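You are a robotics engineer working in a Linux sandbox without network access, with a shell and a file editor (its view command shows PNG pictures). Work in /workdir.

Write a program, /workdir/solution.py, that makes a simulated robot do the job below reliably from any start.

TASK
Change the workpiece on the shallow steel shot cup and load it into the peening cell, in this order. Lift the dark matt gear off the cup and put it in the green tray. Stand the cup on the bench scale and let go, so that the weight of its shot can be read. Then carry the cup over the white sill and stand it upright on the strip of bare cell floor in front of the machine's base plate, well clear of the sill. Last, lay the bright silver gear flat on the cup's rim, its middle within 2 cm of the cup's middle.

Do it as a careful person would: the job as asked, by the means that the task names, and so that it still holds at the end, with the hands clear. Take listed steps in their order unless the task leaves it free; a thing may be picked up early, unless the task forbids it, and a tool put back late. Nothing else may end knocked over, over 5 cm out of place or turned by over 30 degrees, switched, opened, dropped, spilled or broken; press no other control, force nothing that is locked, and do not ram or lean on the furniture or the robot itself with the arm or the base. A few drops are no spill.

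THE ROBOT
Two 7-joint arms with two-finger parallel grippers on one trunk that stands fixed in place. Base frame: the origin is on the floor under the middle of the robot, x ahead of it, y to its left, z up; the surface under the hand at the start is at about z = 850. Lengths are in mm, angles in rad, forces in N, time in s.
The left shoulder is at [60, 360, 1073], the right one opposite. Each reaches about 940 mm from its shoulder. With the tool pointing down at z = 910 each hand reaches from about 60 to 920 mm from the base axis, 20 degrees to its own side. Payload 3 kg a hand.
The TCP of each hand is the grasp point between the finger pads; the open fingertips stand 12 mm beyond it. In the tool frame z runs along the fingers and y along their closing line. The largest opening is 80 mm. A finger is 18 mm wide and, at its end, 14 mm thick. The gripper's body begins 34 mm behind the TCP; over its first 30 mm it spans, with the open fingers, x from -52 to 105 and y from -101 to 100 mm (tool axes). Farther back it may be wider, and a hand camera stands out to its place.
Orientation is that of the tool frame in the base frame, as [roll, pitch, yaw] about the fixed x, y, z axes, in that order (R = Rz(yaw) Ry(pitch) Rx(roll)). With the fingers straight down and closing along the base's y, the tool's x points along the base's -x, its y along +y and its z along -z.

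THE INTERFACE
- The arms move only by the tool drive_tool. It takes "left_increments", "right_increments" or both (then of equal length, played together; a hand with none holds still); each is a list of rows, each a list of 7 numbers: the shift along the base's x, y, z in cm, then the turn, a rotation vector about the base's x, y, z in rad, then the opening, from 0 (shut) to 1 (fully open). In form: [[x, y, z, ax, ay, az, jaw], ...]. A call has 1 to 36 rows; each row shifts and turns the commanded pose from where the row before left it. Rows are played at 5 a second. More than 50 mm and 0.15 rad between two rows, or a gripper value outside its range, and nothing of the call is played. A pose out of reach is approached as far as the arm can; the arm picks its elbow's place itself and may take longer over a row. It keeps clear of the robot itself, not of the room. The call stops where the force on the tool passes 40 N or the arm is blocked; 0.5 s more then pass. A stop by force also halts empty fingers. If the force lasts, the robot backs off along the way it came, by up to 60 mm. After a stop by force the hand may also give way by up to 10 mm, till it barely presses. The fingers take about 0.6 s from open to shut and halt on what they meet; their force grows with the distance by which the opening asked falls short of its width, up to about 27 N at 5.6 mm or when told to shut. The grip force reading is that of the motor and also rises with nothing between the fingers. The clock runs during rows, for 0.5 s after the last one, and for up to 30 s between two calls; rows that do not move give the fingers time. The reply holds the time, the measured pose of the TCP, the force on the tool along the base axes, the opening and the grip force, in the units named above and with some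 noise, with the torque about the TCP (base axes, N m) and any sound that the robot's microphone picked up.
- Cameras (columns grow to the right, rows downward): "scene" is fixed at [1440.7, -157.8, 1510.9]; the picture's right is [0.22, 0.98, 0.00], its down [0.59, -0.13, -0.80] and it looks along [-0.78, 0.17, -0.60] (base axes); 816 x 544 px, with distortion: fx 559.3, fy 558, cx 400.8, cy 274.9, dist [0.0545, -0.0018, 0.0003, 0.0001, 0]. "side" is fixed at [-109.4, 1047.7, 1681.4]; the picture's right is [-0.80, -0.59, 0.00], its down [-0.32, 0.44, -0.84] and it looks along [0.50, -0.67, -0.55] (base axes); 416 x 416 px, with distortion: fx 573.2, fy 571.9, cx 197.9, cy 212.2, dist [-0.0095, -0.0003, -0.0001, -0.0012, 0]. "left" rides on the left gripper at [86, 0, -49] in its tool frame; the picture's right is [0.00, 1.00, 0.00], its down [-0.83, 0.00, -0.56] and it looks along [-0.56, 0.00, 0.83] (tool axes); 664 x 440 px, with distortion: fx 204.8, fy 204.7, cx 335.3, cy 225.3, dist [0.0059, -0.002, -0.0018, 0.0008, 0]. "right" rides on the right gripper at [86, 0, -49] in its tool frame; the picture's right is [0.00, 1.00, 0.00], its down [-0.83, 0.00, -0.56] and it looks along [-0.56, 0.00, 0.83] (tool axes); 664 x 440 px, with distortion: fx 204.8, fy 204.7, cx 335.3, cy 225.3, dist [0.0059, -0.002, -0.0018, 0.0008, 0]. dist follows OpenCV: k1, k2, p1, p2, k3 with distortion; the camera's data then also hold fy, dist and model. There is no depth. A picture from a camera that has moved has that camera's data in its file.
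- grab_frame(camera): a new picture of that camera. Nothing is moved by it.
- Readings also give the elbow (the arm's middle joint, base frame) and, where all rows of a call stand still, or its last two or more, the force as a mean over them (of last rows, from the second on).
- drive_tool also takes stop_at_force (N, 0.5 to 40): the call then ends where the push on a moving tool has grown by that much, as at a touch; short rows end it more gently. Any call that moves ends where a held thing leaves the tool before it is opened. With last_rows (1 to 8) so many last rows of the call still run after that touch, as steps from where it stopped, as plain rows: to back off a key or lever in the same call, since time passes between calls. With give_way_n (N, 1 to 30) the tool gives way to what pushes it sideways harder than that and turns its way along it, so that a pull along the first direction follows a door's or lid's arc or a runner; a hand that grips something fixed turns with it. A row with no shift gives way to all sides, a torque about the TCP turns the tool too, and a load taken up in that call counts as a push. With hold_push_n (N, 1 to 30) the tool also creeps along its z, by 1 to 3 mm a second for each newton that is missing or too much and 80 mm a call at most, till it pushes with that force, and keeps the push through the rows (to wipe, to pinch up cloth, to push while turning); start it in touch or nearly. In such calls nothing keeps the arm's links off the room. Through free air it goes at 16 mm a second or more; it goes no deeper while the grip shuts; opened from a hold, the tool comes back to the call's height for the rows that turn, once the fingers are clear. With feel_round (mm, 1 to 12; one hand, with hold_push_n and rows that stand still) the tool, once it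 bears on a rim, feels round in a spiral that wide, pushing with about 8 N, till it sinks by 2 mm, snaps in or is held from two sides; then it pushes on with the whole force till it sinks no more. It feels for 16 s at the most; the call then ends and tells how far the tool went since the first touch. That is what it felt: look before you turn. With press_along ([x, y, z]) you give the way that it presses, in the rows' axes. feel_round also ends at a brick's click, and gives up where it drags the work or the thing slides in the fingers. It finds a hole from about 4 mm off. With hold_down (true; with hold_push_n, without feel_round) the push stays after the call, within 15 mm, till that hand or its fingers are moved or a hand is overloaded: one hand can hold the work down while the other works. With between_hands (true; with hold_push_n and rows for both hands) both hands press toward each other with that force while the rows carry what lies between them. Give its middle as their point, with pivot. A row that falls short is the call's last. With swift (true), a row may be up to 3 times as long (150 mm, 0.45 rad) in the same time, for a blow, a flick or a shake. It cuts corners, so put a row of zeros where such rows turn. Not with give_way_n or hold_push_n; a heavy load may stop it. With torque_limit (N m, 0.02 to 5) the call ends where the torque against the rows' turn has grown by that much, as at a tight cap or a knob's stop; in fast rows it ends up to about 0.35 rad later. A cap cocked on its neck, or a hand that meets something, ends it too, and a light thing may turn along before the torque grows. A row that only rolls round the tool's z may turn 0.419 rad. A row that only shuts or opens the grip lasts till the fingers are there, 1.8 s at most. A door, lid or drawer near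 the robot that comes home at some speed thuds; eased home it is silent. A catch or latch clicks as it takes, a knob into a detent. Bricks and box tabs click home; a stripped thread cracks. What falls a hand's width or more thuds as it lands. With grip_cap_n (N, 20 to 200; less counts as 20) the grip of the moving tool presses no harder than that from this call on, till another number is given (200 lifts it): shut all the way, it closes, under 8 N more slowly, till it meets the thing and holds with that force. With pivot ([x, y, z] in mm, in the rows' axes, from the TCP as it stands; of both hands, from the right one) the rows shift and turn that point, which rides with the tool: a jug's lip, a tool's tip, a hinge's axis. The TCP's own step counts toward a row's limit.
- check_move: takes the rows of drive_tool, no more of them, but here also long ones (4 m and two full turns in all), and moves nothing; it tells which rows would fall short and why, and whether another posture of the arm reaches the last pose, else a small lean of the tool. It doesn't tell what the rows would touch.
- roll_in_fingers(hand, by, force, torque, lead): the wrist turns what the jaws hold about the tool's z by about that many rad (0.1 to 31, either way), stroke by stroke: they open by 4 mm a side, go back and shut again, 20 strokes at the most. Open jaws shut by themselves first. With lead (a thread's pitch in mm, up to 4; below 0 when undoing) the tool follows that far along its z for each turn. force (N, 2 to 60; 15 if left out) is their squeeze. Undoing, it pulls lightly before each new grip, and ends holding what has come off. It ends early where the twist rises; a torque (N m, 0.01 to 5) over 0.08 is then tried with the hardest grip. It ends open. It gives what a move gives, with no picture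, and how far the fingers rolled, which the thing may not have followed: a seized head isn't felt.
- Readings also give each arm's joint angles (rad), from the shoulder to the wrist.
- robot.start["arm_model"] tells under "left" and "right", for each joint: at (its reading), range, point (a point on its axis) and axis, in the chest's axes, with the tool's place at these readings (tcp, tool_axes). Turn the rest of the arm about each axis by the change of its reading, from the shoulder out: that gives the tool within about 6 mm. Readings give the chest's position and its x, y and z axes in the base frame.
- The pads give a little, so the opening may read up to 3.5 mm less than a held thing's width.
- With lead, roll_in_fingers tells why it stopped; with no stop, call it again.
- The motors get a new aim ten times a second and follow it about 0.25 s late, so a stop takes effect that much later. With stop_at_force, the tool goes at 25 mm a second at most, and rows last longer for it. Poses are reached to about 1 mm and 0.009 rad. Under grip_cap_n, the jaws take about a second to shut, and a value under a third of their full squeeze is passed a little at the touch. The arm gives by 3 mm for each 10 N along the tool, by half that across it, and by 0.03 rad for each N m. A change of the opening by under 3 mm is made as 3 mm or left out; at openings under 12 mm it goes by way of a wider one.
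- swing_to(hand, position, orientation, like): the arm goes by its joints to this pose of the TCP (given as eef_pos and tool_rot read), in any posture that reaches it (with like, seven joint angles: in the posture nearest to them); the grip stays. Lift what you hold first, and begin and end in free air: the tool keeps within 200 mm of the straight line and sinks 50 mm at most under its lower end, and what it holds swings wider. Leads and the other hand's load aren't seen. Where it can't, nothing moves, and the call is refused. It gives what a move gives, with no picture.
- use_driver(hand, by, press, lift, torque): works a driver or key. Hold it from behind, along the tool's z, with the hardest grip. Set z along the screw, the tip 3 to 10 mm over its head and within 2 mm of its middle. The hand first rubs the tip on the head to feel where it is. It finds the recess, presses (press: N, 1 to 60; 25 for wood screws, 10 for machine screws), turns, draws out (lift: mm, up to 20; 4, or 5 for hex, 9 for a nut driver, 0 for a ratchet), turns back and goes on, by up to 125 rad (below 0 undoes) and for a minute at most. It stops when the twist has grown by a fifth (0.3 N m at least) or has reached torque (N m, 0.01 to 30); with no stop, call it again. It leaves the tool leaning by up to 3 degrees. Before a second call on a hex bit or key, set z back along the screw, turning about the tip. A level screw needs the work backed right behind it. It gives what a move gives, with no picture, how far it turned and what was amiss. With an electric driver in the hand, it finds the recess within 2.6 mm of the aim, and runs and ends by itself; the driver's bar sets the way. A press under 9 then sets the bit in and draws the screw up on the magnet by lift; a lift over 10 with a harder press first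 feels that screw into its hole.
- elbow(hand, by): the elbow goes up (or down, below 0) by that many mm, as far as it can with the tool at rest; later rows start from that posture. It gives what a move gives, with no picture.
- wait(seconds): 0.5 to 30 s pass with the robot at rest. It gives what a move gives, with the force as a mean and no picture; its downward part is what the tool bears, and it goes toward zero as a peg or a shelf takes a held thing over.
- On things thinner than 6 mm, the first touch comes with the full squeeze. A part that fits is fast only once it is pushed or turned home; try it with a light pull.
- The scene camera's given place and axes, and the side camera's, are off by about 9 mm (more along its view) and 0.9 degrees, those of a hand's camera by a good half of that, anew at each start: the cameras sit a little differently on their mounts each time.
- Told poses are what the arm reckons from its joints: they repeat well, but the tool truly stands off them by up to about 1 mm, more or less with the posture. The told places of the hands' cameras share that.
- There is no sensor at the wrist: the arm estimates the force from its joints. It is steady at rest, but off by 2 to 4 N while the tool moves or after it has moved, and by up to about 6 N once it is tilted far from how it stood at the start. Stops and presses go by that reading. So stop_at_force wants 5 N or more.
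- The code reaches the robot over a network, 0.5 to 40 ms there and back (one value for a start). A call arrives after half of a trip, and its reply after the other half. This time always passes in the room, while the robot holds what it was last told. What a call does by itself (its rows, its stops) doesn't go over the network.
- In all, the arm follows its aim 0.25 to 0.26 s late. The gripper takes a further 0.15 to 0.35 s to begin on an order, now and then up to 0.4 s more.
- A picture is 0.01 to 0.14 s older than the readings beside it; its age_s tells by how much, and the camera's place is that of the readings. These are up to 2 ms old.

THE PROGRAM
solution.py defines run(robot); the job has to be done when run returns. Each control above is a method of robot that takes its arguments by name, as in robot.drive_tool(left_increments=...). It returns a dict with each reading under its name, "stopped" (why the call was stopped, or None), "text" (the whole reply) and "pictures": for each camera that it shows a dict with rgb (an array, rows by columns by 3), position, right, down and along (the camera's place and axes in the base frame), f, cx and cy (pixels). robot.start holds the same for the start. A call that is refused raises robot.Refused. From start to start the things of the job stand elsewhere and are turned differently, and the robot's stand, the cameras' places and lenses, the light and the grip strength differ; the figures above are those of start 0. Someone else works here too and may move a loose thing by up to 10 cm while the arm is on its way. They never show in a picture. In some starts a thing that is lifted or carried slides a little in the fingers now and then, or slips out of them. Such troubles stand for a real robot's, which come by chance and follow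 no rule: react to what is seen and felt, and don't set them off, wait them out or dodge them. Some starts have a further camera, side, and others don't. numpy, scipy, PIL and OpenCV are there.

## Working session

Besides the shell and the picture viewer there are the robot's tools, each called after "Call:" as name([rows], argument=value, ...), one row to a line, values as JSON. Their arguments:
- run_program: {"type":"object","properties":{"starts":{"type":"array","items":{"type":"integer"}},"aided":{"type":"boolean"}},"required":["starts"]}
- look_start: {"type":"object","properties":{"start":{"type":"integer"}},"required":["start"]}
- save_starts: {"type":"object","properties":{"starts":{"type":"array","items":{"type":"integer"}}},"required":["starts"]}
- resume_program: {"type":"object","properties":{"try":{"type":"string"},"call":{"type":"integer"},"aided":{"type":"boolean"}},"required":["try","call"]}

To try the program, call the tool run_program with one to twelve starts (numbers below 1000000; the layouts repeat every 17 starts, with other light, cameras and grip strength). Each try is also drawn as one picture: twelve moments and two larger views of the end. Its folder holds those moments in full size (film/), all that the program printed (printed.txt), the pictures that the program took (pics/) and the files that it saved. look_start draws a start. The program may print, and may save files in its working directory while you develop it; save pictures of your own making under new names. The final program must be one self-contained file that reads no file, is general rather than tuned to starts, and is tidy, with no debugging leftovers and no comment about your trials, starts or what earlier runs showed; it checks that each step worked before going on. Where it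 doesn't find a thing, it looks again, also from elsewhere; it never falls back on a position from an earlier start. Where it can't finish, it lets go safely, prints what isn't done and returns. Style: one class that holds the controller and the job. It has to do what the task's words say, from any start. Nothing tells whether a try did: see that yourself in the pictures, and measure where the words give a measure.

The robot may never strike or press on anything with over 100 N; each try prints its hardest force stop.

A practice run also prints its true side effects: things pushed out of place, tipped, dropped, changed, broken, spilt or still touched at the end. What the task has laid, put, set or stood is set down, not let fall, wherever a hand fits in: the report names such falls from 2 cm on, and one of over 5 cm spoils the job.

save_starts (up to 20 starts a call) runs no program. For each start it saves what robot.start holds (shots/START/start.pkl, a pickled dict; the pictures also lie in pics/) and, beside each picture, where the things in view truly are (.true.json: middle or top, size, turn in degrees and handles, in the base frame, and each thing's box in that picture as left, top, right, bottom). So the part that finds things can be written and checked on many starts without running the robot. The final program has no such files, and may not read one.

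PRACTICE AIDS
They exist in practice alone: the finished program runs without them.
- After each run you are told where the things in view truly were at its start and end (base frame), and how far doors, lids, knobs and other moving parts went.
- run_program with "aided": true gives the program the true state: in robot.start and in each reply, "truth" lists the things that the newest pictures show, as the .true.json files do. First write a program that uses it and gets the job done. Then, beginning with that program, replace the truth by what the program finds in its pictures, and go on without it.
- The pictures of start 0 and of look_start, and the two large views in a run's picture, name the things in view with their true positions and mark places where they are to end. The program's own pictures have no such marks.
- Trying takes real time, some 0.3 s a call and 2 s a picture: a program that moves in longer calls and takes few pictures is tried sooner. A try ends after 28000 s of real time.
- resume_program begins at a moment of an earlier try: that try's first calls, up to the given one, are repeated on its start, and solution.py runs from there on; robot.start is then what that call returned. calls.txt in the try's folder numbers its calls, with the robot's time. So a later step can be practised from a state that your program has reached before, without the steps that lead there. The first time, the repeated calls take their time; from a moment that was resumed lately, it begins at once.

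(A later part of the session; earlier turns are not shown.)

```bash
cd /workdir; cat devtail.py build.sh ed.py off.py geo.py mont.py; ls runs
```

```text
# ---- DEV ONLY ----
import time as _time
np.set_printoptions(precision=2, suppress=True, linewidth=200)
def _log(*a): open('log.txt', 'a').write(' '.join(map(str, a)) + '\n')
_print = print
def print(*a): _print(*a); _log('PRINT', *a)
class _Spy:
    def __init__(s, r): s._r = r; s.n = 0; s.start = r.start; s.Refused = r.Refused
    def __getattr__(s, k):
        f = getattr(s._r, k)
        def g(**a):
            s.n += 1; r = f(**a)
            if k == 'grab_frame':
                _log('  #%d picture %s' % (s.n, a['camera']), {t['name']: t['centre'] for t in r.get('truth', []) if t['name'] in ('matt gear', 'bright gear', 'shot cup')} or '')
            else:
                hs = [h for h in SIDE if h + '_increments' in a]
                snd = [l for l in r['text'].split('\n') if 'sound' in l.lower() or 'heard' in l or 'short' in l]
                _log('#%d t%.1f %s' % (s.n, r['clock'], k), *['%s n%d %s rot%s w%.1f g%.0f F%s' % (h[0], len(a[h + '_increments']), r[h + '_eef_pos'], np.round(s.job.measured(h)[3:] if r is None else r[h + '_tool_rot'], 2), r[h + '_grip_width'], r[h + '_finger_force'], r[h + '_ft_force']) for h in hs], 'touch' if 'stop_at_force' in a else '', (r['stopped'] or '').replace('the force on the tool changed by as much as was asked; the commanded pose now lies on the row','@').split('@')[0][:230], snd or '')
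            return r
        return g
class Dev(Job):
    def move(s, goals, *a, **k):
        try: return super().move(goals, *a, **k)
        finally:
            for h, g in goals.items():
                e = s.measured(h) - g
                if not s.reading['stopped'] and (np.linalg.norm(e[:3]) > 2.5 or abs(e[3:]).max() > .02): _log('   OFF', h, e, 'stretch %.0f' % s.stretch(h, g), s.reading[h + '_joint angles'])
    def recognise(s, p, name, guess):
        s._fits = []; r = super().recognise(p, name, guess); _log('    recognise', name, 'guess', np.array(guess), '->', r and r[0], s._fits); return r
    def refine(s, p, name, top):
        r = super().refine(p, name, top); s._fits.append('%.2f@%s' % (r[0], r[1].round())); return r
    def sightings(s, p, name, *a):
        r = super().sightings(p, name, *a)
        if name in SIZE or a[1] > 200: _log('    sightings', name, ['%.2f@%s' % (f[0], f[1].round()) for f in r[:3]])
        return r
    def plan(s, name, seat):
        r = super().plan(name, seat); _log('    plan', name, seat, 'cost %.0f %s tilt %.2f yaw %.2f' % r); return r
    def calibrate(s, *a):
        r = super().calibrate(*a); e = s.mount_error[s.hand]; _log('    calibrated', s.hand, e[:3], np.degrees(e[3:]), r[1]); return r
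    def feel_bench(s, pose):
        b = s.bench; super().feel_bench(pose); _log('    felt bench %.1f -> %.1f' % (b, s.bench), s.mount_error[s.hand][:3])
    def transfer(s, name, target):
        _log('== transfer', name, target, 'bench %.1f sill %.0f' % (s.bench, s.sill), np.round(s.plate), {k: v.round(1).tolist() for k, v in s.place.items()})
        super().transfer(name, target); _log('== rests', name, s.place[name], 'seat', s.seat(target))
def run(robot):
    t = _time.process_time(); spy = _Spy(robot); job = spy.job = Dev(spy)
    job.run(); _log('END clock', job.reading['clock'], 'cpu %.0f' % (_time.process_time() - t))
#!/bin/bash
cd /workdir
if [ "$1" = final ]; then cp core.py solution.py; else cat core.py devtail.py > solution.py; fi
python3 -m pyflakes core.py 2>/dev/null; python3 -c "import solution" && wc -l solution.py
class Ed:
    def __init__(s,f='core.py'): s.f=f; s.s=open(f).read()
    def rep(s,a,b,n=1):
        assert s.s.count(a)==n,(a,s.s.count(a)); s.s=s.s.replace(a,b)
    def span(s,a,b,new):
        i=s.s.index(a); j=s.s.index(b,i); s.s=s.s[:i]+new+s.s[j:]
    def save(s): open(s.f,'w').write(s.s)
# offline harness for the perception in core.py
import importlib, core, time, sys
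from geo import *
np.set_printoptions(precision=2,suppress=True,linewidth=200)
class Fake:
    class Refused(Exception): pass
    start=load(0)
def job(): return core.Job(Fake())
def P(p,loaded=False,opening=80): return dict(p,position=np.array(p["position"],float),loaded=loaded,opening=38 if loaded else opening)
NAME={'matt gear':core.MATT,'bright gear':core.BRIGHT,'shot cup':core.CUP,'bench scale':core.SCALE,'finished parts tray':core.TRAY}
import numpy as np, cv2, pickle, json, glob
from scipy.spatial.transform import Rotation as Rot
def load(s): return pickle.load(open(f'shots/{s}/start.pkl','rb'))
def truth(s):
    out={}
    for f in glob.glob(f'shots/{s}/pics/*.true.json'):
        for t in json.load(open(f))['things']:
            if 'centre' in t or t['name']=='cell floor': out[t['name']]=t
    return out
def project(p,P):
    d=np.asarray(P,float)-p['position']
    z=d@p['along']; z=np.where(z>1,z,np.nan)
    x=d@p['right']/z; y=d@p['down']/z
    k1,k2,p1,p2,k3=p.get('dist',[0]*5)
    r2=x*x+y*y; g=1+r2*(k1+r2*(k2+r2*k3))
    u=x*g+2*p1*x*y+p2*(r2+2*x*x); v=y*g+p1*(r2+2*y*y)+2*p2*x*y
    u=np.where(r2<5,u,np.nan)
    return np.stack([p['cx']+p['f']*u,p['cy']+p.get('fy',p['f'])*v],-1)
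def ortho(p,x0,x1,y0,y1,z,res):
    xs=np.arange(x0,x1,res); ys=np.arange(y0,y1,res)
    X,Y=np.meshgrid(xs,ys,indexing='ij')
    uv=np.nan_to_num(project(p,np.stack([X,Y,np.full_like(X,z)],-1)),nan=-10).astype(np.float32)
    return cv2.remap(p['rgb'],uv[...,0],uv[...,1],cv2.INTER_CUBIC)
def grid(im,x0,y0,res,step=100):
    im=im.copy()
    for x in range(int(np.ceil(x0/step))*step,int(x0+im.shape[0]*res),step):
        r=int((x-x0)/res); im[r,::4]=(255,0,0); cv2.putText(im,str(x),(2,r-2),0,0.4,(255,255,0),1)
    for y in range(int(np.ceil(y0/step))*step,int(y0+im.shape[1]*res),step):
        c=int((y-y0)/res); im[::4,c]=(255,0,0); cv2.putText(im,str(y),(c+2,10),0,0.4,(255,255,0),1)
    return im
def pic(path):
    p=json.load(open(path+'.json'))
    for k in ('position','right','down','along','dist'): p[k]=np.array(p[k],float)
    p['rgb']=cv2.imread(path+'.png')[...,::-1].copy()
    return p
def tile(ims,cols):
    h=max(i.shape[0] for i in ims); w=max(i.shape[1] for i in ims)
    rows=(len(ims)+cols-1)//cols
    M=np.zeros((rows*h,cols*w,3),np.uint8)
    for k,i in enumerate(ims):
        if i.ndim==2: i=np.dstack([i]*3)
        M[(k//cols)*h:(k//cols)*h+i.shape[0],(k%cols)*w:(k%cols)*w+i.shape[1]]=i
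    return M
def save(f,im): cv2.imwrite(f,np.ascontiguousarray(im[...,::-1]))
def getlog(d):
    L=pickle.load(open(d+'/log.pkl','rb'))
    for e in L:
        e['pic']['rgb']=cv2.imdecode(e['pic']['rgb'],1)
        e['T']={t['name']:t for t in e.get('truth',[]) if 'centre' in t or t['name']=='cell floor'}
    return L
import sys,cv2,numpy as np
out=sys.argv[1]; cols=int(sys.argv[2]); sc=float(sys.argv[3]); fs=sys.argv[4:]
ims=[]
for f in fs:
    im=cv2.imread(f); im=cv2.resize(im,None,fx=sc,fy=sc,interpolation=cv2.INTER_AREA if sc<1 else cv2.INTER_CUBIC)
    cv2.putText(im,f[-34:],(4,14),0,0.45,(0,255,255),1); ims.append(im)
h=max(i.shape[0] for i in ims); w=max(i.shape[1] for i in ims)
rows=(len(ims)+cols-1)//cols
M=np.zeros((rows*h,cols*w,3),np.uint8)
for k,i in enumerate(ims):
    M[(k//cols)*h:(k//cols)*h+i.shape[0],(k%cols)*w:(k%cols)*w+i.shape[1]]=i
cv2.imwrite(out,M)
002_start0
003_start0
003_start15
003_start16
004_start35
004_start37
004_start38
004_start39
004_start40
004_start43
004_start44
004_start45
004_start47
004_start49
005_start51
005_start52
006_start53
006_start54
006_start55
006_start56
006_start57
006_start69
```

```bash
cd /workdir; sed -n 308,580p core.py
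```

```text
    def stance(self, hand, place, tilt, wish, foot=None):
        """Cost and yaw of the best way to view a place and, given its foot, to put the fingers round it."""
        obstacles = self.fixtures() if foot is None else self.obstacles(place, foot)
        options = []
        for yaw in self.azimuth(hand, place) - SIDE[hand] * SWIVELS:
            poses = [self.view_pose(place, yaw, tilt)]
            if foot is not None:
                poses.append(np.array([place[0], place[1], foot + self.tip_depth(tilt) + 1.5, yaw, tilt]))
            stretches = [self.stretch(hand, pose) for pose in poses]
            short = max(max(stretches) - STRETCHED, FOLDED - min(stretches))
            cost = 3 * abs(yaw - wish) + 0.15 * max(short + 40, 0)
            if short > 0:
                cost += 1000 + short
            else:
                cost += 200 / (2 + np.clip(min(self.room(pose, obstacles) for pose in poses), 0, 25))
            options.append((cost, yaw))
        return min(options)

    def plan(self, name, seat):
        """Cost, hand, tilt and yaw for taking a thing so that it can be put level on the seat."""
        place = self.place[name]
        best = (np.inf, None, 0.0, 0.0)
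        for hand, tilt in itertools.product(SIDE, TILTS):
            cost = 60 * tilt + 25 * (hand != self.hand)
            if cost < best[0]:
                taking, yaw = self.stance(hand, place, tilt, self.aim[hand][3], place[2] - HEIGHT[name])
                putting, _ = self.stance(hand, seat + [0, 0, HEIGHT[name]], tilt, yaw, seat[2])
                best = min(best, (cost + taking + putting, hand, tilt, yaw))
        return best

    # ------------------------------------------------------------- pictures

    @staticmethod
    def camera_axes(picture):
        return np.array([picture["right"], picture["down"], picture["along"]], float).T

    def corrected(self, picture, error):
        """The picture with its camera shifted and turned, in its own axes, by the mount's error."""
        axes = self.camera_axes(picture)
        right, down, along = (axes @ Rotation.from_rotvec(error[3:]).as_matrix()).T
        return dict(picture, position=picture["position"] + axes @ error[:3], right=right, down=down, along=along)

    def photograph(self, hand):
        picture = self.robot.grab_frame(camera=hand)["pictures"][hand]
        picture = dict(picture, position=np.array(picture["position"], float),
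                       opening=self.reading[hand + "_grip_width"], loaded=bool(self.held))
        return self.corrected(picture, self.mount_error.get(hand, np.zeros(6)))

    def plan_view(self, picture, middle, half_x, half_y, pitch):
        """The picture laid onto the level plane through middle: colours, what is seen, and the grid."""
        along_x, along_y = (np.arange(-half, half, pitch) for half in (half_x, half_y))
        grid = self.flat(middle) + along_x[:, None] + 1j * along_y
        points = np.dstack([grid.real, grid.imag, np.full(grid.shape, float(middle[2]))])
        x, y, depth = np.moveaxis((points - picture["position"]) @ self.camera_axes(picture), 2, 0)
        x, y = (np.clip(side / np.maximum(depth, 1), -3, 3) for side in (x, y))
        k1, k2, p1, p2, k3 = picture.get("dist", np.zeros(5))
        r2 = np.minimum(x * x + y * y, 5)
        gain = 1 + r2 * (k1 + r2 * (k2 + r2 * k3))
        u = picture["cx"] + picture["f"] * (x * gain + 2 * p1 * x * y + p2 * (r2 + 2 * x * x))
        v = picture["cy"] + picture.get("fy", picture["f"]) * (y * gain + p1 * (r2 + 2 * y * y) + 2 * p2 * x * y)
        rows, columns = picture["rgb"].shape[:2]
        outward = abs(x) - picture["opening"] / 140
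        hidden = (outward < 1.1 * y - 0.05) & (y > 0.22 if picture["loaded"] else (y > 0.33) & (outward > -0.14))
        seen = (depth > 1) & (u > 2) & (u < columns - 3) & (v > 2) & (v < rows - 3) & ~hidden
        colours = cv2.remap(picture["rgb"], u.astype(np.float32), v.astype(np.float32),
                            cv2.INTER_CUBIC, borderMode=cv2.BORDER_REPLICATE)
        return np.log(colours.astype(np.float32) + 15), seen, grid

    @staticmethod
    def greenness(colours):
        return np.clip((colours[..., 1] - (colours[..., 0] + colours[..., 2]) / 2 - 0.09) / 0.12, 0, 1)

    @staticmethod
    def edges(layers, pitch, blur, faint):
        """Edge directions as doubled angles, of length 1 where the edge is well above faint."""
        smooth = cv2.GaussianBlur(layers, (0, 0), blur / pitch)
        slope = np.atleast_3d(cv2.Sobel(smooth, cv2.CV_32F, 0, 1) + 1j * cv2.Sobel(smooth, cv2.CV_32F, 1, 0))
        slope /= 8 * pitch
        return (slope * slope).mean(2) / ((abs(slope) ** 2).mean(2) + faint ** 2)

    @staticmethod
    def make_outlines():
        """For each thing, points on its edges seen from above, their normals and their weights."""
        def circle(radius):
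            return radius * np.exp(2j * np.pi * np.arange(90) / 90)

        def box(length, width, radius):
            arc = radius * np.exp(0.5j * np.pi * np.linspace(0, 1, 7))
            return np.concatenate([x * (length / 2 - radius) + 1j * y * (width / 2 - radius) + arc * 1j ** k
                                   for k, (x, y) in enumerate([(1, 1), (-1, 1), (-1, -1), (1, -1)])])

        def outline(step, *loops):
            parts = []
            for corners, weight in loops:
                corners = np.r_[corners, corners[0]]
                way = np.r_[0, np.cumsum(abs(np.diff(corners)))]
                points = np.interp(np.linspace(0, way[-1], int(way[-1] / step)), way, corners)
                links = np.diff(points)
                parts.append((points[1:] - links / 2, 1j * links / abs(links), np.full(len(links), weight / len(links))))
            return [np.concatenate(column) for column in zip(*parts)]

        flank = np.array([r * np.exp(1j * half / r) for r, half in ((20.5, 0.65), (18.3, 1.5), (16.5, 1.85))])
        teeth = np.outer(np.exp(2j * np.pi * np.arange(18) / 18), np.r_[flank[::-1].conj(), flank]).ravel()
        gear = outline(0.3, (teeth, 0.75), (circle(5), 0.25))
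        return {
            MATT: gear,
            BRIGHT: gear,
            CUP: outline(0.4, (circle(19.5), 0.45), (circle(15.9), 0.55)),
            TRAY: outline(1, (box(*SIZE[TRAY], 8), 1)),
            SCALE: outline(1, (box(*SIZE[SCALE], 19), 0.6), (box(61, 24, 1) - 86j, 0.25), (circle(9) + 55 - 85j, 0.15)),
        }

    def match(self, picture, name, middle, reach, pitch, turns, sizes):
        """The best fits of a thing's outline within reach of middle, as (score, top, turn).

        A fit that is larger than the outline is of a thing above the plane through middle.
        """
        points, normals, weights = self.outlines[name]
        span = reach + abs(points).max() * max(sizes) + 3 * pitch
        colours, seen, grid = self.plan_view(picture, middle, span, span, pitch)
        edges = self.edges(self.greenness(colours) if name == TRAY else colours, pitch, *SEARCH[name][1:3])
        if name == SCALE:
            edges = ndimage.gaussian_filter(edges, 0.7)
        shape = [fft.next_fast_len(n) for n in seen.shape]
        spectra = fft.fft2(np.array([edges * seen, seen], np.complex64), shape)
        best, choice = np.zeros(seen.shape), np.zeros(seen.shape, int)
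        variants = list(itertools.product(sizes, turns))
        for index, (size, turn) in enumerate(variants):
            cells = np.round(points * size * np.exp(1j * turn) / pitch)
            cells = cells.real.astype(int), cells.imag.astype(int)
            kernels = np.zeros([2] + shape, np.complex64)
            np.add.at(kernels[0], cells, weights * (normals * np.exp(1j * turn)) ** 2)
            np.add.at(kernels[1], cells, weights)
            agreement, shown = fft.ifft2(spectra * fft.fft2(kernels).conj()).real[:, :len(seen), :len(seen)]
            score = agreement / np.maximum(shown, 0.6 if name in SIZE else 0.9)
            choice[score > best] = index
            best = np.maximum(best, score)
        best[abs(grid - self.flat(middle)) > reach] = 0
        fits = []
        while len(fits) < 6 and best.max() > 0:
            cell = np.unravel_index(best.argmax(), best.shape)
            size, turn = variants[choice[cell]]
            ray = [grid[cell].real, grid[cell].imag, middle[2]] - picture["position"]
            fits.append((best[cell], picture["position"] + ray / size, turn))
            best[abs(grid - grid[cell]) < 1.5 * RADIUS] = 0
        return fits

    def colour_fits(self, picture, name, top):
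        """Whether the inside of a fit has the thing's colour; a bearing ring shows its blue tray there."""
        radius = {CUP: 13, TRAY: 45, SCALE: 75}.get(name)
        if radius is None:
            return True
        colours, seen, grid = self.plan_view(picture, top, radius, radius, radius / 12)
        inside = colours[seen & (abs(grid - self.flat(top)) < radius)]
        green, blue = self.greenness(inside) > 0.7, inside[:, 2] - inside[:, 0] > 0.45
        return green.sum() > 0.5 * len(inside) if name == TRAY else (green | blue).sum() < 0.1 * len(inside)

    def sightings(self, picture, name, around, reach, least, lift=SILL_HEIGHT):
        """Fits scoring at least least for a thing within reach of a point and up to lift above the bench."""
        pitch, _, _, turns = SEARCH[name]
        middle = np.array([around[0], around[1], self.bench + HEIGHT[name]])
        depth = picture["position"][2] - middle[2]
        sizes = [1.0] if name in SIZE else np.exp(np.arange(-0.04, np.log(depth / (depth - lift)) + 0.03, 0.04))
        twin = self.place.get({MATT: BRIGHT, BRIGHT: MATT}.get(name))
        return [(score, top, turn) for score, top, turn in self.match(picture, name, middle, reach, pitch, turns, sizes)
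                if score > least and (twin is None or self.apart(top, twin) > RADIUS)
                and self.colour_fits(picture, name, top)]

    def settled(self, picture, name, top):
        """A sighted top, moved along the line of sight to the height that the thing's support gives it."""
        ground = self.ground(top)
        feet = np.array([ground] if name == CUP else [ground, ground + HEIGHT[CUP]])
        miss = min(feet + HEIGHT[name] - top[2], key=abs)
        ray = top - picture["position"]
        return top + ray * miss / ray[2] if name == CUP or abs(miss) < 4.5 else top

    def refine(self, picture, name, top):
        """Score and top of a gear or the cup, fitted to a fraction of a pixel.

        A gear's height follows from its size. The cup's rounded rim tells no exact size.
        """
        pitch, growth = 0.4, (name != CUP) / RADIUS
        if name == CUP:
            fits = self.match(picture, name, self.settled(picture, name, top), 6, pitch, [0.0], [1.0])
        else:
            fits = self.match(picture, name, top, 4, pitch, np.radians(np.arange(0, 20, 2.5)), [0.96, 1.0, 1.04])
        if not fits:
            return 0.0, top
        _, top, turn = fits[0]
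        colours, _, grid = self.plan_view(picture, top, 30, 30, pitch)
        points, normals, weights = self.outlines[name]

        def agreement(change, edges):
            spin = np.exp(1j * (turn + change[3] / RADIUS))
            cells = (self.flat(top) + self.flat(change) + points * spin * (1 + change[2] * growth) - grid[0, 0]) / pitch
            found = ndimage.map_coordinates(edges, [cells.real, cells.imag], order=1)
            return (found / (normals * spin) ** 2).real @ weights

        sharp = self.edges(colours, pitch, 0.4, 0.07)
        change = optimize.minimize(lambda change: -agreement(change, sharp), np.zeros(4), method="Nelder-Mead",
                                   options={"initial_simplex": 0.6 * np.eye(5, 4, -1), "xatol": 0.02}).x
        ray = top + [change[0], change[1], 0] - picture["position"]
        score = agreement(change, self.edges(colours, pitch, *SEARCH[name][1:3]))
        return score, picture["position"] + ray / (1 + change[2] * growth)

    def recognise(self, picture, name, guess):
        """Top and turn of a thing in a close picture, or None."""
        fits = self.sightings(picture, name, guess, 130, CLOSE_SCORE[name] / 2)
        if name not in SIZE:
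            fits = [(*self.refine(picture, name, top), turn) for _, top, turn in fits]
        fits = [fit for fit in fits if fit[0] > CLOSE_SCORE[name]]
        return max(fits, key=lambda fit: fit[0] - self.apart(fit[1], guess) / 400)[1:] if fits else None

    def note_clutter(self, picture, around):
        """Remember the edges of the coloured things, trays and the like, around a place."""
        colours, seen, grid = self.plan_view(picture, [around[0], around[1], self.bench + 18], 160, 160, 2.0)
        tint = colours - colours.mean(2, keepdims=True)
        tint -= np.clip(np.median(tint[seen], axis=0), -0.08, 0.08)
        coloured = ndimage.binary_opening(np.ptp(tint, axis=2) > 0.3, iterations=2)
        self.clutter = grid[coloured & ~ndimage.binary_erosion(coloured) & seen][::2]

    def fit_sill(self, picture):
        """Score and x of the sill's far edge: a straight step from white down to grey, across the view."""
        pitch = 2.0
        x, y, _ = picture["position"]
        colours, seen, grid = self.plan_view(picture, [x + 240, y, self.bench + SILL_HEIGHT], 280, 600, pitch)
        white = cv2.blur(colours[..., :2].mean(2) + colours[..., 1] - colours[..., 2], (5, 3))

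        def ahead(layer, cells):
            return np.roll(layer, -cells, 0)

        step = np.minimum(ahead(white, -3), ahead(white, -9)) - np.maximum(ahead(white, 3), ahead(white, 8))
        votes = np.clip(step / 0.12, -0.5, 1) + 0.3 * np.clip(ahead(white, -1) - ahead(white, 1), -0.3, 0.3)
        votes *= ahead(seen, -12) & ahead(seen, 10) & (ahead(np.ptp(colours, axis=2), -3) < 0.3)
        votes[:12] = votes[-12:] = 0
        rows, columns = votes.shape
        sums = np.max([
            cv2.warpAffine(votes, np.float32([[1, 0, 0], [slant, 1, -slant * columns / 2]]), (columns, rows),
                           flags=cv2.INTER_LINEAR | cv2.WARP_INVERSE_MAP).sum(1)
            for slant in np.arange(-0.05, 0.051, 0.005)], axis=0)
        return sums.max() * pitch, grid[sums.argmax(), 0].real

    def fit_plate(self, picture, sill):
        """Score and the two ends (y) of the base plate's dark front face, beyond the bare strip."""
        pitch = 2.0
        middle = [sill + STRIP_WIDTH + 10, picture["position"][1], self.bench]
        colours, seen, grid = self.plan_view(picture, middle, 140, 800, pitch)
        grey = cv2.blur(colours.mean(2), (7, 5))
        near, nearer, beyond = (np.roll(grey, cells, 0) for cells in (14, 24, -12))
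        dark = np.minimum(np.minimum(near, nearer), beyond + 0.05) - grey - abs(near - nearer)
        votes = np.clip(dark / 0.05, 0, 1) * (seen & np.roll(seen, -12, 0)) - 0.5
        sums = np.cumsum(cv2.dilate(votes, np.ones((5, 1)))[25:-20], axis=1)
        runs = sums - np.minimum.accumulate(sums, axis=1)
        row, last = np.unravel_index(runs.argmax(), runs.shape)
        return runs[row, last] * pitch, (grid[0, sums[row, :last + 1].argmin()].imag, grid[0, last].imag)

    # -------------------------------------------------------------- finding

    def look_from(self, poses):
        self.move({hand: np.array(pose, float) for hand, pose in zip(SIDE, poses)})
        return [self.photograph(hand) for hand in SIDE]

    def view(self, place, wish, tilt, rise=0.0, foot=None):
        """Take a picture of a place, with the hand as near to the wished yaw and tilt as it can be."""
        options = []
        for lean in [self.aim[self.hand][4]] if self.held else sorted({tilt, *TILTS}, key=lambda t: abs(t - tilt)):
            cost, yaw = self.stance(self.hand, place, lean, wish, foot)
            options.append((cost, yaw, lean))
            if cost < 1000:
                break
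        _, yaw, lean = min(options)
        if not self.held:
            self.opening[self.hand] = READY
```

```bash
cd /workdir; cat runs/006_start53/log.txt | cut -c1-230; ls runs/006_start53 runs/006_start53/pics
```

```text
#1 t1.9 drive_tool l n7 [519.8, 240.0, 1160.1] rot[ 3.14  0.26 -3.14] w80.0 g0 F[1.1, 0.1, -0.7] r n7 [519.8, -199.5, 1160.7] rot[3.14 0.26 3.14] w80.0 g0 F[0.2, 0.5, -0.7]   
  #2 picture left 
  #3 picture right 
#4 t4.4 drive_tool l n9 [479.6, 120.0, 1069.3] rot[ 3.14 -0.35  3.14] w80.0 g0 F[0.8, 0.4, 0.8] r n9 [480.1, -460.1, 1069.4] rot[ 3.14 -0.35  3.14] w80.0 g0 F[0.7, 0.2, -1.5]   
  #5 picture left 
  #6 picture right 
    sightings matt gear ['0.74@[ 470. -205.  860.]', '0.71@[ 493. -110.  871.]']
    sightings green tray []
    sightings scale ['0.70@[391. 105. 868.]']
    sightings matt gear ['0.62@[ 468. -209.  882.]']
    sightings green tray []
    sightings scale []
#7 t8.9 drive_tool l n9 [440.1, 360.5, 1079.3] rot[-3.14 -0.35  3.14] w80.0 g0 F[0.3, -1.7, -1.0] r n9 [480.2, -169.4, 1069.7] rot[-3.14 -0.35  3.14] w80.0 g0 F[0.8, 0.3, -2.7]   
  #8 picture left 
  #9 picture right 
    sightings matt gear []
    sightings green tray []
    sightings scale ['0.74@[389. 108. 868.]']
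    sightings matt gear ['0.67@[ 470. -205.  882.]', '0.59@[ 496. -105.  882.]']
    sightings green tray []
    sightings scale []
#10 t13.6 drive_tool l n12 [400.1, 0.1, 1059.7] rot[ 3.14 -0.35  3.14] w80.0 g0 F[0.3, 0.2, -0.4] r n12 [419.5, -600.2, 1059.8] rot[ 3.14 -0.35  3.14] w80.0 g0 F[0.0, 0.4, -1.0]   
  #11 picture left 
  #12 picture right 
    sightings matt gear ['0.66@[ 468. -205.  860.]', '0.43@[ 493. -109.  871.]']
    sightings green tray []
    sightings scale ['0.69@[389. 102. 868.]']
    sightings matt gear []
    sightings green tray []
    sightings scale []
#13 t17.9 drive_tool l n9 [520.1, 240.8, 1080.3] rot[ 3.14 -0.2  -3.14] w80.0 g0 F[-1.0, -1.6, -1.0] r n9 [399.5, -319.4, 1059.8] rot[-3.14 -0.35  3.14] w80.0 g0 F[-0.3, 0.2, -1.3]   
  #14 picture left 
  #15 picture right 
    sightings matt gear []
    sightings green tray []
    sightings scale ['0.59@[391. 108. 868.]']
    sightings matt gear ['0.62@[ 468. -207.  881.]']
    sightings green tray ['0.74@[ 539. -328.  872.]']
    sightings scale ['0.59@[ 611. -193.  868.]']
#16 t22.9 drive_tool l n13 [299.7, 640.1, 1150.4] rot[-3.14 -0.   -3.14] w80.0 g0 F[0.1, -1.3, 1.2]   
#17 t25.2 drive_tool r n9 [554.4, -126.8, 940.1] rot[-3.14 -0.4   2.86] w56.0 g0 F[0.5, 0.2, -1.4]   
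  #18 picture right 
    recognise matt gear guess [ 493.49 -109.58  871.16] -> [ 495.9  -107.93  890.63] ['0.85@[ 474. -207.  876.]', '0.65@[ 496. -108.  891.]']
#19 t27.8 drive_tool r n10 [524.4, -82.5, 960.0] rot[ 3.14 -0.   -2.42] w56.0 g0 F[1.2, -0.5, -0.6]   
  #20 picture right 
    recognise matt gear guess [ 495.9  -107.93  890.63] -> [ 489.35 -117.18  887.52] ['0.80@[ 489. -117.  888.]']
#21 t30.5 drive_tool r n10 [479.3, -54.9, 956.5] rot[-3.14 -0.4  -1.43] w56.0 g0 F[1.4, 0.5, -1.6]   
  #22 picture right 
    recognise matt gear guess [ 489.35 -117.18  887.52] -> [ 496.38 -117.52  889.75] ['0.82@[ 474. -216.  876.]', '0.62@[ 496. -118.  890.]']
    calibrated right [-3.27  1.71 14.11] [-0.06 -0.08  0.02] [ 499.13 -112.76  875.98]
#23 t32.1 drive_tool r n5 [461.2, -167.5, 929.0] rot[-3.14  0.   -1.38] w56.0 g0 F[-0.5, -0.3, -0.6]   
  #24 picture right 
    recognise bright gear guess [ 469.7 -205.   860. ] -> [ 476.41 -211.83  863.55] ['0.85@[ 476. -212.  864.]', '0.22@[ 468. -246.  901.]']
== transfer matt gear green tray bench 852.0 sill 740 [-324.  266.] {'green tray': [539.2, -328.0, 874.0], 'scale': [389.0, 108.0, 870.0], 'matt gear': [499.1, -112.8, 876.0], 'bright gear': [476.4, -211.4, 862.0], 'cup': [499.1, 
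    plan matt gear [ 539.22 -327.98  855.98] cost 17 right tilt 0.00 yaw 0.91
#25 t34.8 drive_tool r n9 [521.7, -82.7, 945.1] rot[ 3.14 -0.   -2.23] w56.0 g0 F[-1.3, -0.7, -0.8]   
  #26 picture right 
    recognise matt gear guess [ 499.13 -112.76  875.98] -> [ 498.57 -113.76  877.62] ['0.78@[ 499. -114.  878.]']
    plan matt gear [ 539.22 -327.98  855.98] cost 15 right tilt 0.00 yaw 0.91
#27 t36.0 drive_tool r n2 [497.7, -114.0, 926.1] rot[ 3.14  0.   -2.22] w56.0 g0 F[-0.2, -0.5, -1.2]   
#28 t37.3 drive_tool r n4 [498.0, -113.3, 898.7] rot[ 3.14 -0.   -2.22] w56.0 g0 F[0.5, 0.6, -0.4]   
#29 t39.0 drive_tool r n6 [498.1, -114.0, 874.6] rot[ 3.14 -0.   -2.22] w56.0 g0 F[-0.7, -0.6, -1.1] touch  
#30 t41.8 drive_tool r n13 [498.0, -113.4, 862.4] rot[ 3.14 -0.   -2.22] w56.0 g0 F[0.4, -1.7, -0.2] touch stopped in row 11 (right hand):  
#31 t42.8 drive_tool r n2 [498.2, -113.8, 864.9] rot[ 3.14 -0.   -2.22] w56.0 g0 F[0.3, -1.4, -0.7]   
    felt bench 852.0 -> 850.4 [-3.23  1.31 15.2 ]
#32 t44.1 drive_tool r n4 [498.2, -113.8, 878.9] rot[ 3.14 -0.   -2.22] w56.0 g0 F[0.7, -0.8, -0.6] touch  
#33 t45.7 drive_tool r n1 [498.0, -113.0, 878.9] rot[ 3.14 -0.   -2.23] w39.7 g26 F[0.3, -0.7, -0.6]   
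#34 t47.2 drive_tool r n5 [497.5, -114.3, 904.9] rot[ 3.14 -0.   -2.23] w39.7 g26 F[0.3, -0.1, -0.7]   
#35 t49.7 drive_tool r n10 [572.5, -287.1, 905.2] rot[-3.14 -0.   -2.28] w39.7 g26 F[-0.3, -1.3, -1.0]   
  #36 picture right 
    sightings green tray ['0.53@[ 526. -332.  872.]', '0.34@[ 562. -341.  872.]', '0.33@[ 493. -326.  872.]']
    recognise green tray guess [ 539.22 -327.98  872.4 ] -> None []
#37 t51.7 drive_tool r n7 [543.6, -236.1, 1014.8] rot[ 3.14  0.   -2.21] w39.7 g26 F[-0.3, -0.5, -1.2]   
  #38 picture right 
    sightings green tray ['0.95@[ 525. -333.  872.]']
#39 t53.8 drive_tool r n7 [555.1, -289.5, 904.5] rot[ 3.14  0.   -2.19] w39.7 g26 F[-0.7, -0.2, -1.8]   
  #40 picture right 
    sightings green tray ['0.52@[ 527. -334.  872.]', '0.33@[ 494. -325.  872.]', '0.32@[ 605. -280.  872.]']
    recognise green tray guess [ 525.25 -332.88  872.4 ] -> None []
#41 t57.2 drive_tool r n13 [530.6, -238.2, 1014.8] rot[ 3.14 -0.   -0.7 ] w39.7 g26 F[0.2, 0.4, -0.7]   
  #42 picture right 
    sightings green tray ['0.95@[ 522. -333.  872.]']
#43 t60.7 drive_tool r n13 [551.3, -289.4, 904.9] rot[ 3.14  0.   -2.18] w39.7 g26 F[0.8, -0.7, -2.1]   
  #44 picture right 
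    sightings green tray ['0.52@[ 530. -334.  872.]', '0.33@[ 491. -325.  872.]', '0.32@[ 611. -283.  872.]']
    recognise green tray guess [ 522.25 -332.88  872.4 ] -> None []
#45 t63.3 drive_tool r n10 [543.9, -120.0, 1015.1] rot[ 3.14  0.   -2.19] w39.7 g26 F[0.5, 0.6, -2.6]   
  #46 picture right 
    sightings green tray []
#47 t65.3 drive_tool r n7 [543.6, -236.8, 1015.4] rot[ 3.14  0.   -2.2 ] w39.7 g26 F[1.0, -0.4, -1.9]   
  #48 picture right 
    sightings green tray ['0.95@[ 525. -333.  872.]']
#49 t67.4 drive_tool r n7 [554.7, -289.8, 905.1] rot[ 3.14  0.   -2.18] w39.7 g26 F[-0.8, -1.1, -1.9]   
  #50 picture right 
    sightings green tray ['0.53@[ 527. -334.  872.]', '0.33@[ 494. -325.  872.]', '0.32@[ 605. -280.  872.]']
    recognise green tray guess [ 525.25 -332.88  872.4 ] -> None []
#51 t70.0 drive_tool r n10 [393.2, -320.7, 1016.1] rot[ 3.14 -0.   -2.25] w39.7 g26 F[0.5, -1.4, -1.4]   
#52 t70.9 drive_tool r n2 [395.6, -320.0, 1014.8] rot[ 3.14  0.   -2.25] w39.7 g26 F[-0.4, -1.5, -1.5]   
  #53 picture right 
    sightings green tray ['0.92@[ 525. -330.  872.]']
#54 t73.6 drive_tool r n10 [561.1, -289.4, 903.8] rot[ 3.14 -0.   -2.27] w39.7 g26 F[-0.3, -0.9, -2.4]   
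  #55 picture right 
    sightings green tray ['0.52@[ 527. -331.  872.]', '0.34@[ 494. -325.  872.]', '0.32@[ 560. -340.  872.]']
    recognise green tray guess [ 525.25 -329.95  872.4 ] -> None []
#56 t74.6 drive_tool r n2 [560.7, -289.0, 912.8] rot[ 3.14 -0.   -2.27] w39.7 g26 F[0.2, 0.4, -2.7]   
#57 t77.7 drive_tool r n9 [693.3, -239.7, 1023.0] rot[ 3.14  0.   -2.26] w39.7 g26 F[0.2, 0.8, -1.6]   
  #58 picture right 
    sightings green tray []
#59 t80.0 drive_tool r n8 [545.3, -237.1, 1014.5] rot[ 3.14 -0.   -2.2 ] w39.7 g26 F[1.0, -0.8, -1.8]   
  #60 picture right 
    sightings green tray ['0.95@[ 525. -333.  872.]']
PRINT Stopped: the green tray is nowhere to be seen. Not done: put the matt gear in the green tray; weigh the cup; stand the cup on the cell floor; lay the bright gear on the cup.
#61 t82.5 drive_tool r n9 [500.0, -113.5, 904.6] rot[ 3.14  0.   -2.22] w39.7 g26 F[0.5, -0.4, -2.1]   
#62 t83.8 drive_tool r n4 [499.3, -113.6, 887.3] rot[ 3.14  0.   -2.22] w39.7 g25 F[0.6, -0.1, -1.2] touch  
#63 t86.3 drive_tool r n11 [499.5, -113.0, 879.0] rot[ 3.14  0.   -2.22] w39.7 g26 F[1.4, -0.3, -0.7] touch stopped in row 10 (right hand):  
#64 t87.3 wait   
   OFF right [0.6  0.17 7.1  0.   0.  ] stretch 416 [0.19, 0.206, 0.312, 2.384, -0.11, 0.565, -0.326]
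#65 t89.1 drive_tool r n1 [499.5, -113.1, 879.0] rot[ 3.14  0.   -2.22] w55.7 g0 F[1.4, -0.5, -0.5]   
#66 t90.6 drive_tool r n5 [498.6, -113.2, 923.1] rot[ 3.14  0.   -2.23] w55.7 g0 F[-0.2, -0.9, -1.5]   
#67 t94.3 drive_tool r n16 [300.0, -640.2, 1148.2] rot[ 3.14  0.   -3.14] w55.7 g0 F[0.7, 0.1, -1.2]   
END clock 94.3 cpu 11
runs/006_start53:
calls.txt
film
film.png
log.txt
pics
printed.txt
solution.py

runs/006_start53/pics:
000_left.json
000_left.png
000_right.json
000_right.png
000_scene.json
000_scene.png
000_side.json
000_side.png
002_left.json
002_left.png
003_right.json
003_right.png
005_left.json
005_left.png
006_right.json
006_right.png
009_left.json
009_left.png
010_right.json
010_right.png
012_left.json
012_left.png
013_right.json
013_right.png
016_left.json
016_left.png
017_right.json
017_right.png
021_right.json
021_right.png
023_right.json
023_right.png
026_right.json
026_right.png
028_right.json
028_right.png
030_right.json
030_right.png
043_right.json
043_right.png
045_right.json
045_right.png
048_right.json
048_right.png
050_right.json
050_right.png
053_right.json
053_right.png
055_right.json
055_right.png
057_right.json
057_right.png
060_right.json
060_right.png
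063_right.json
063_right.png
066_right.json
066_right.png
069_right.json
069_right.png
072_right.json
072_right.png
```

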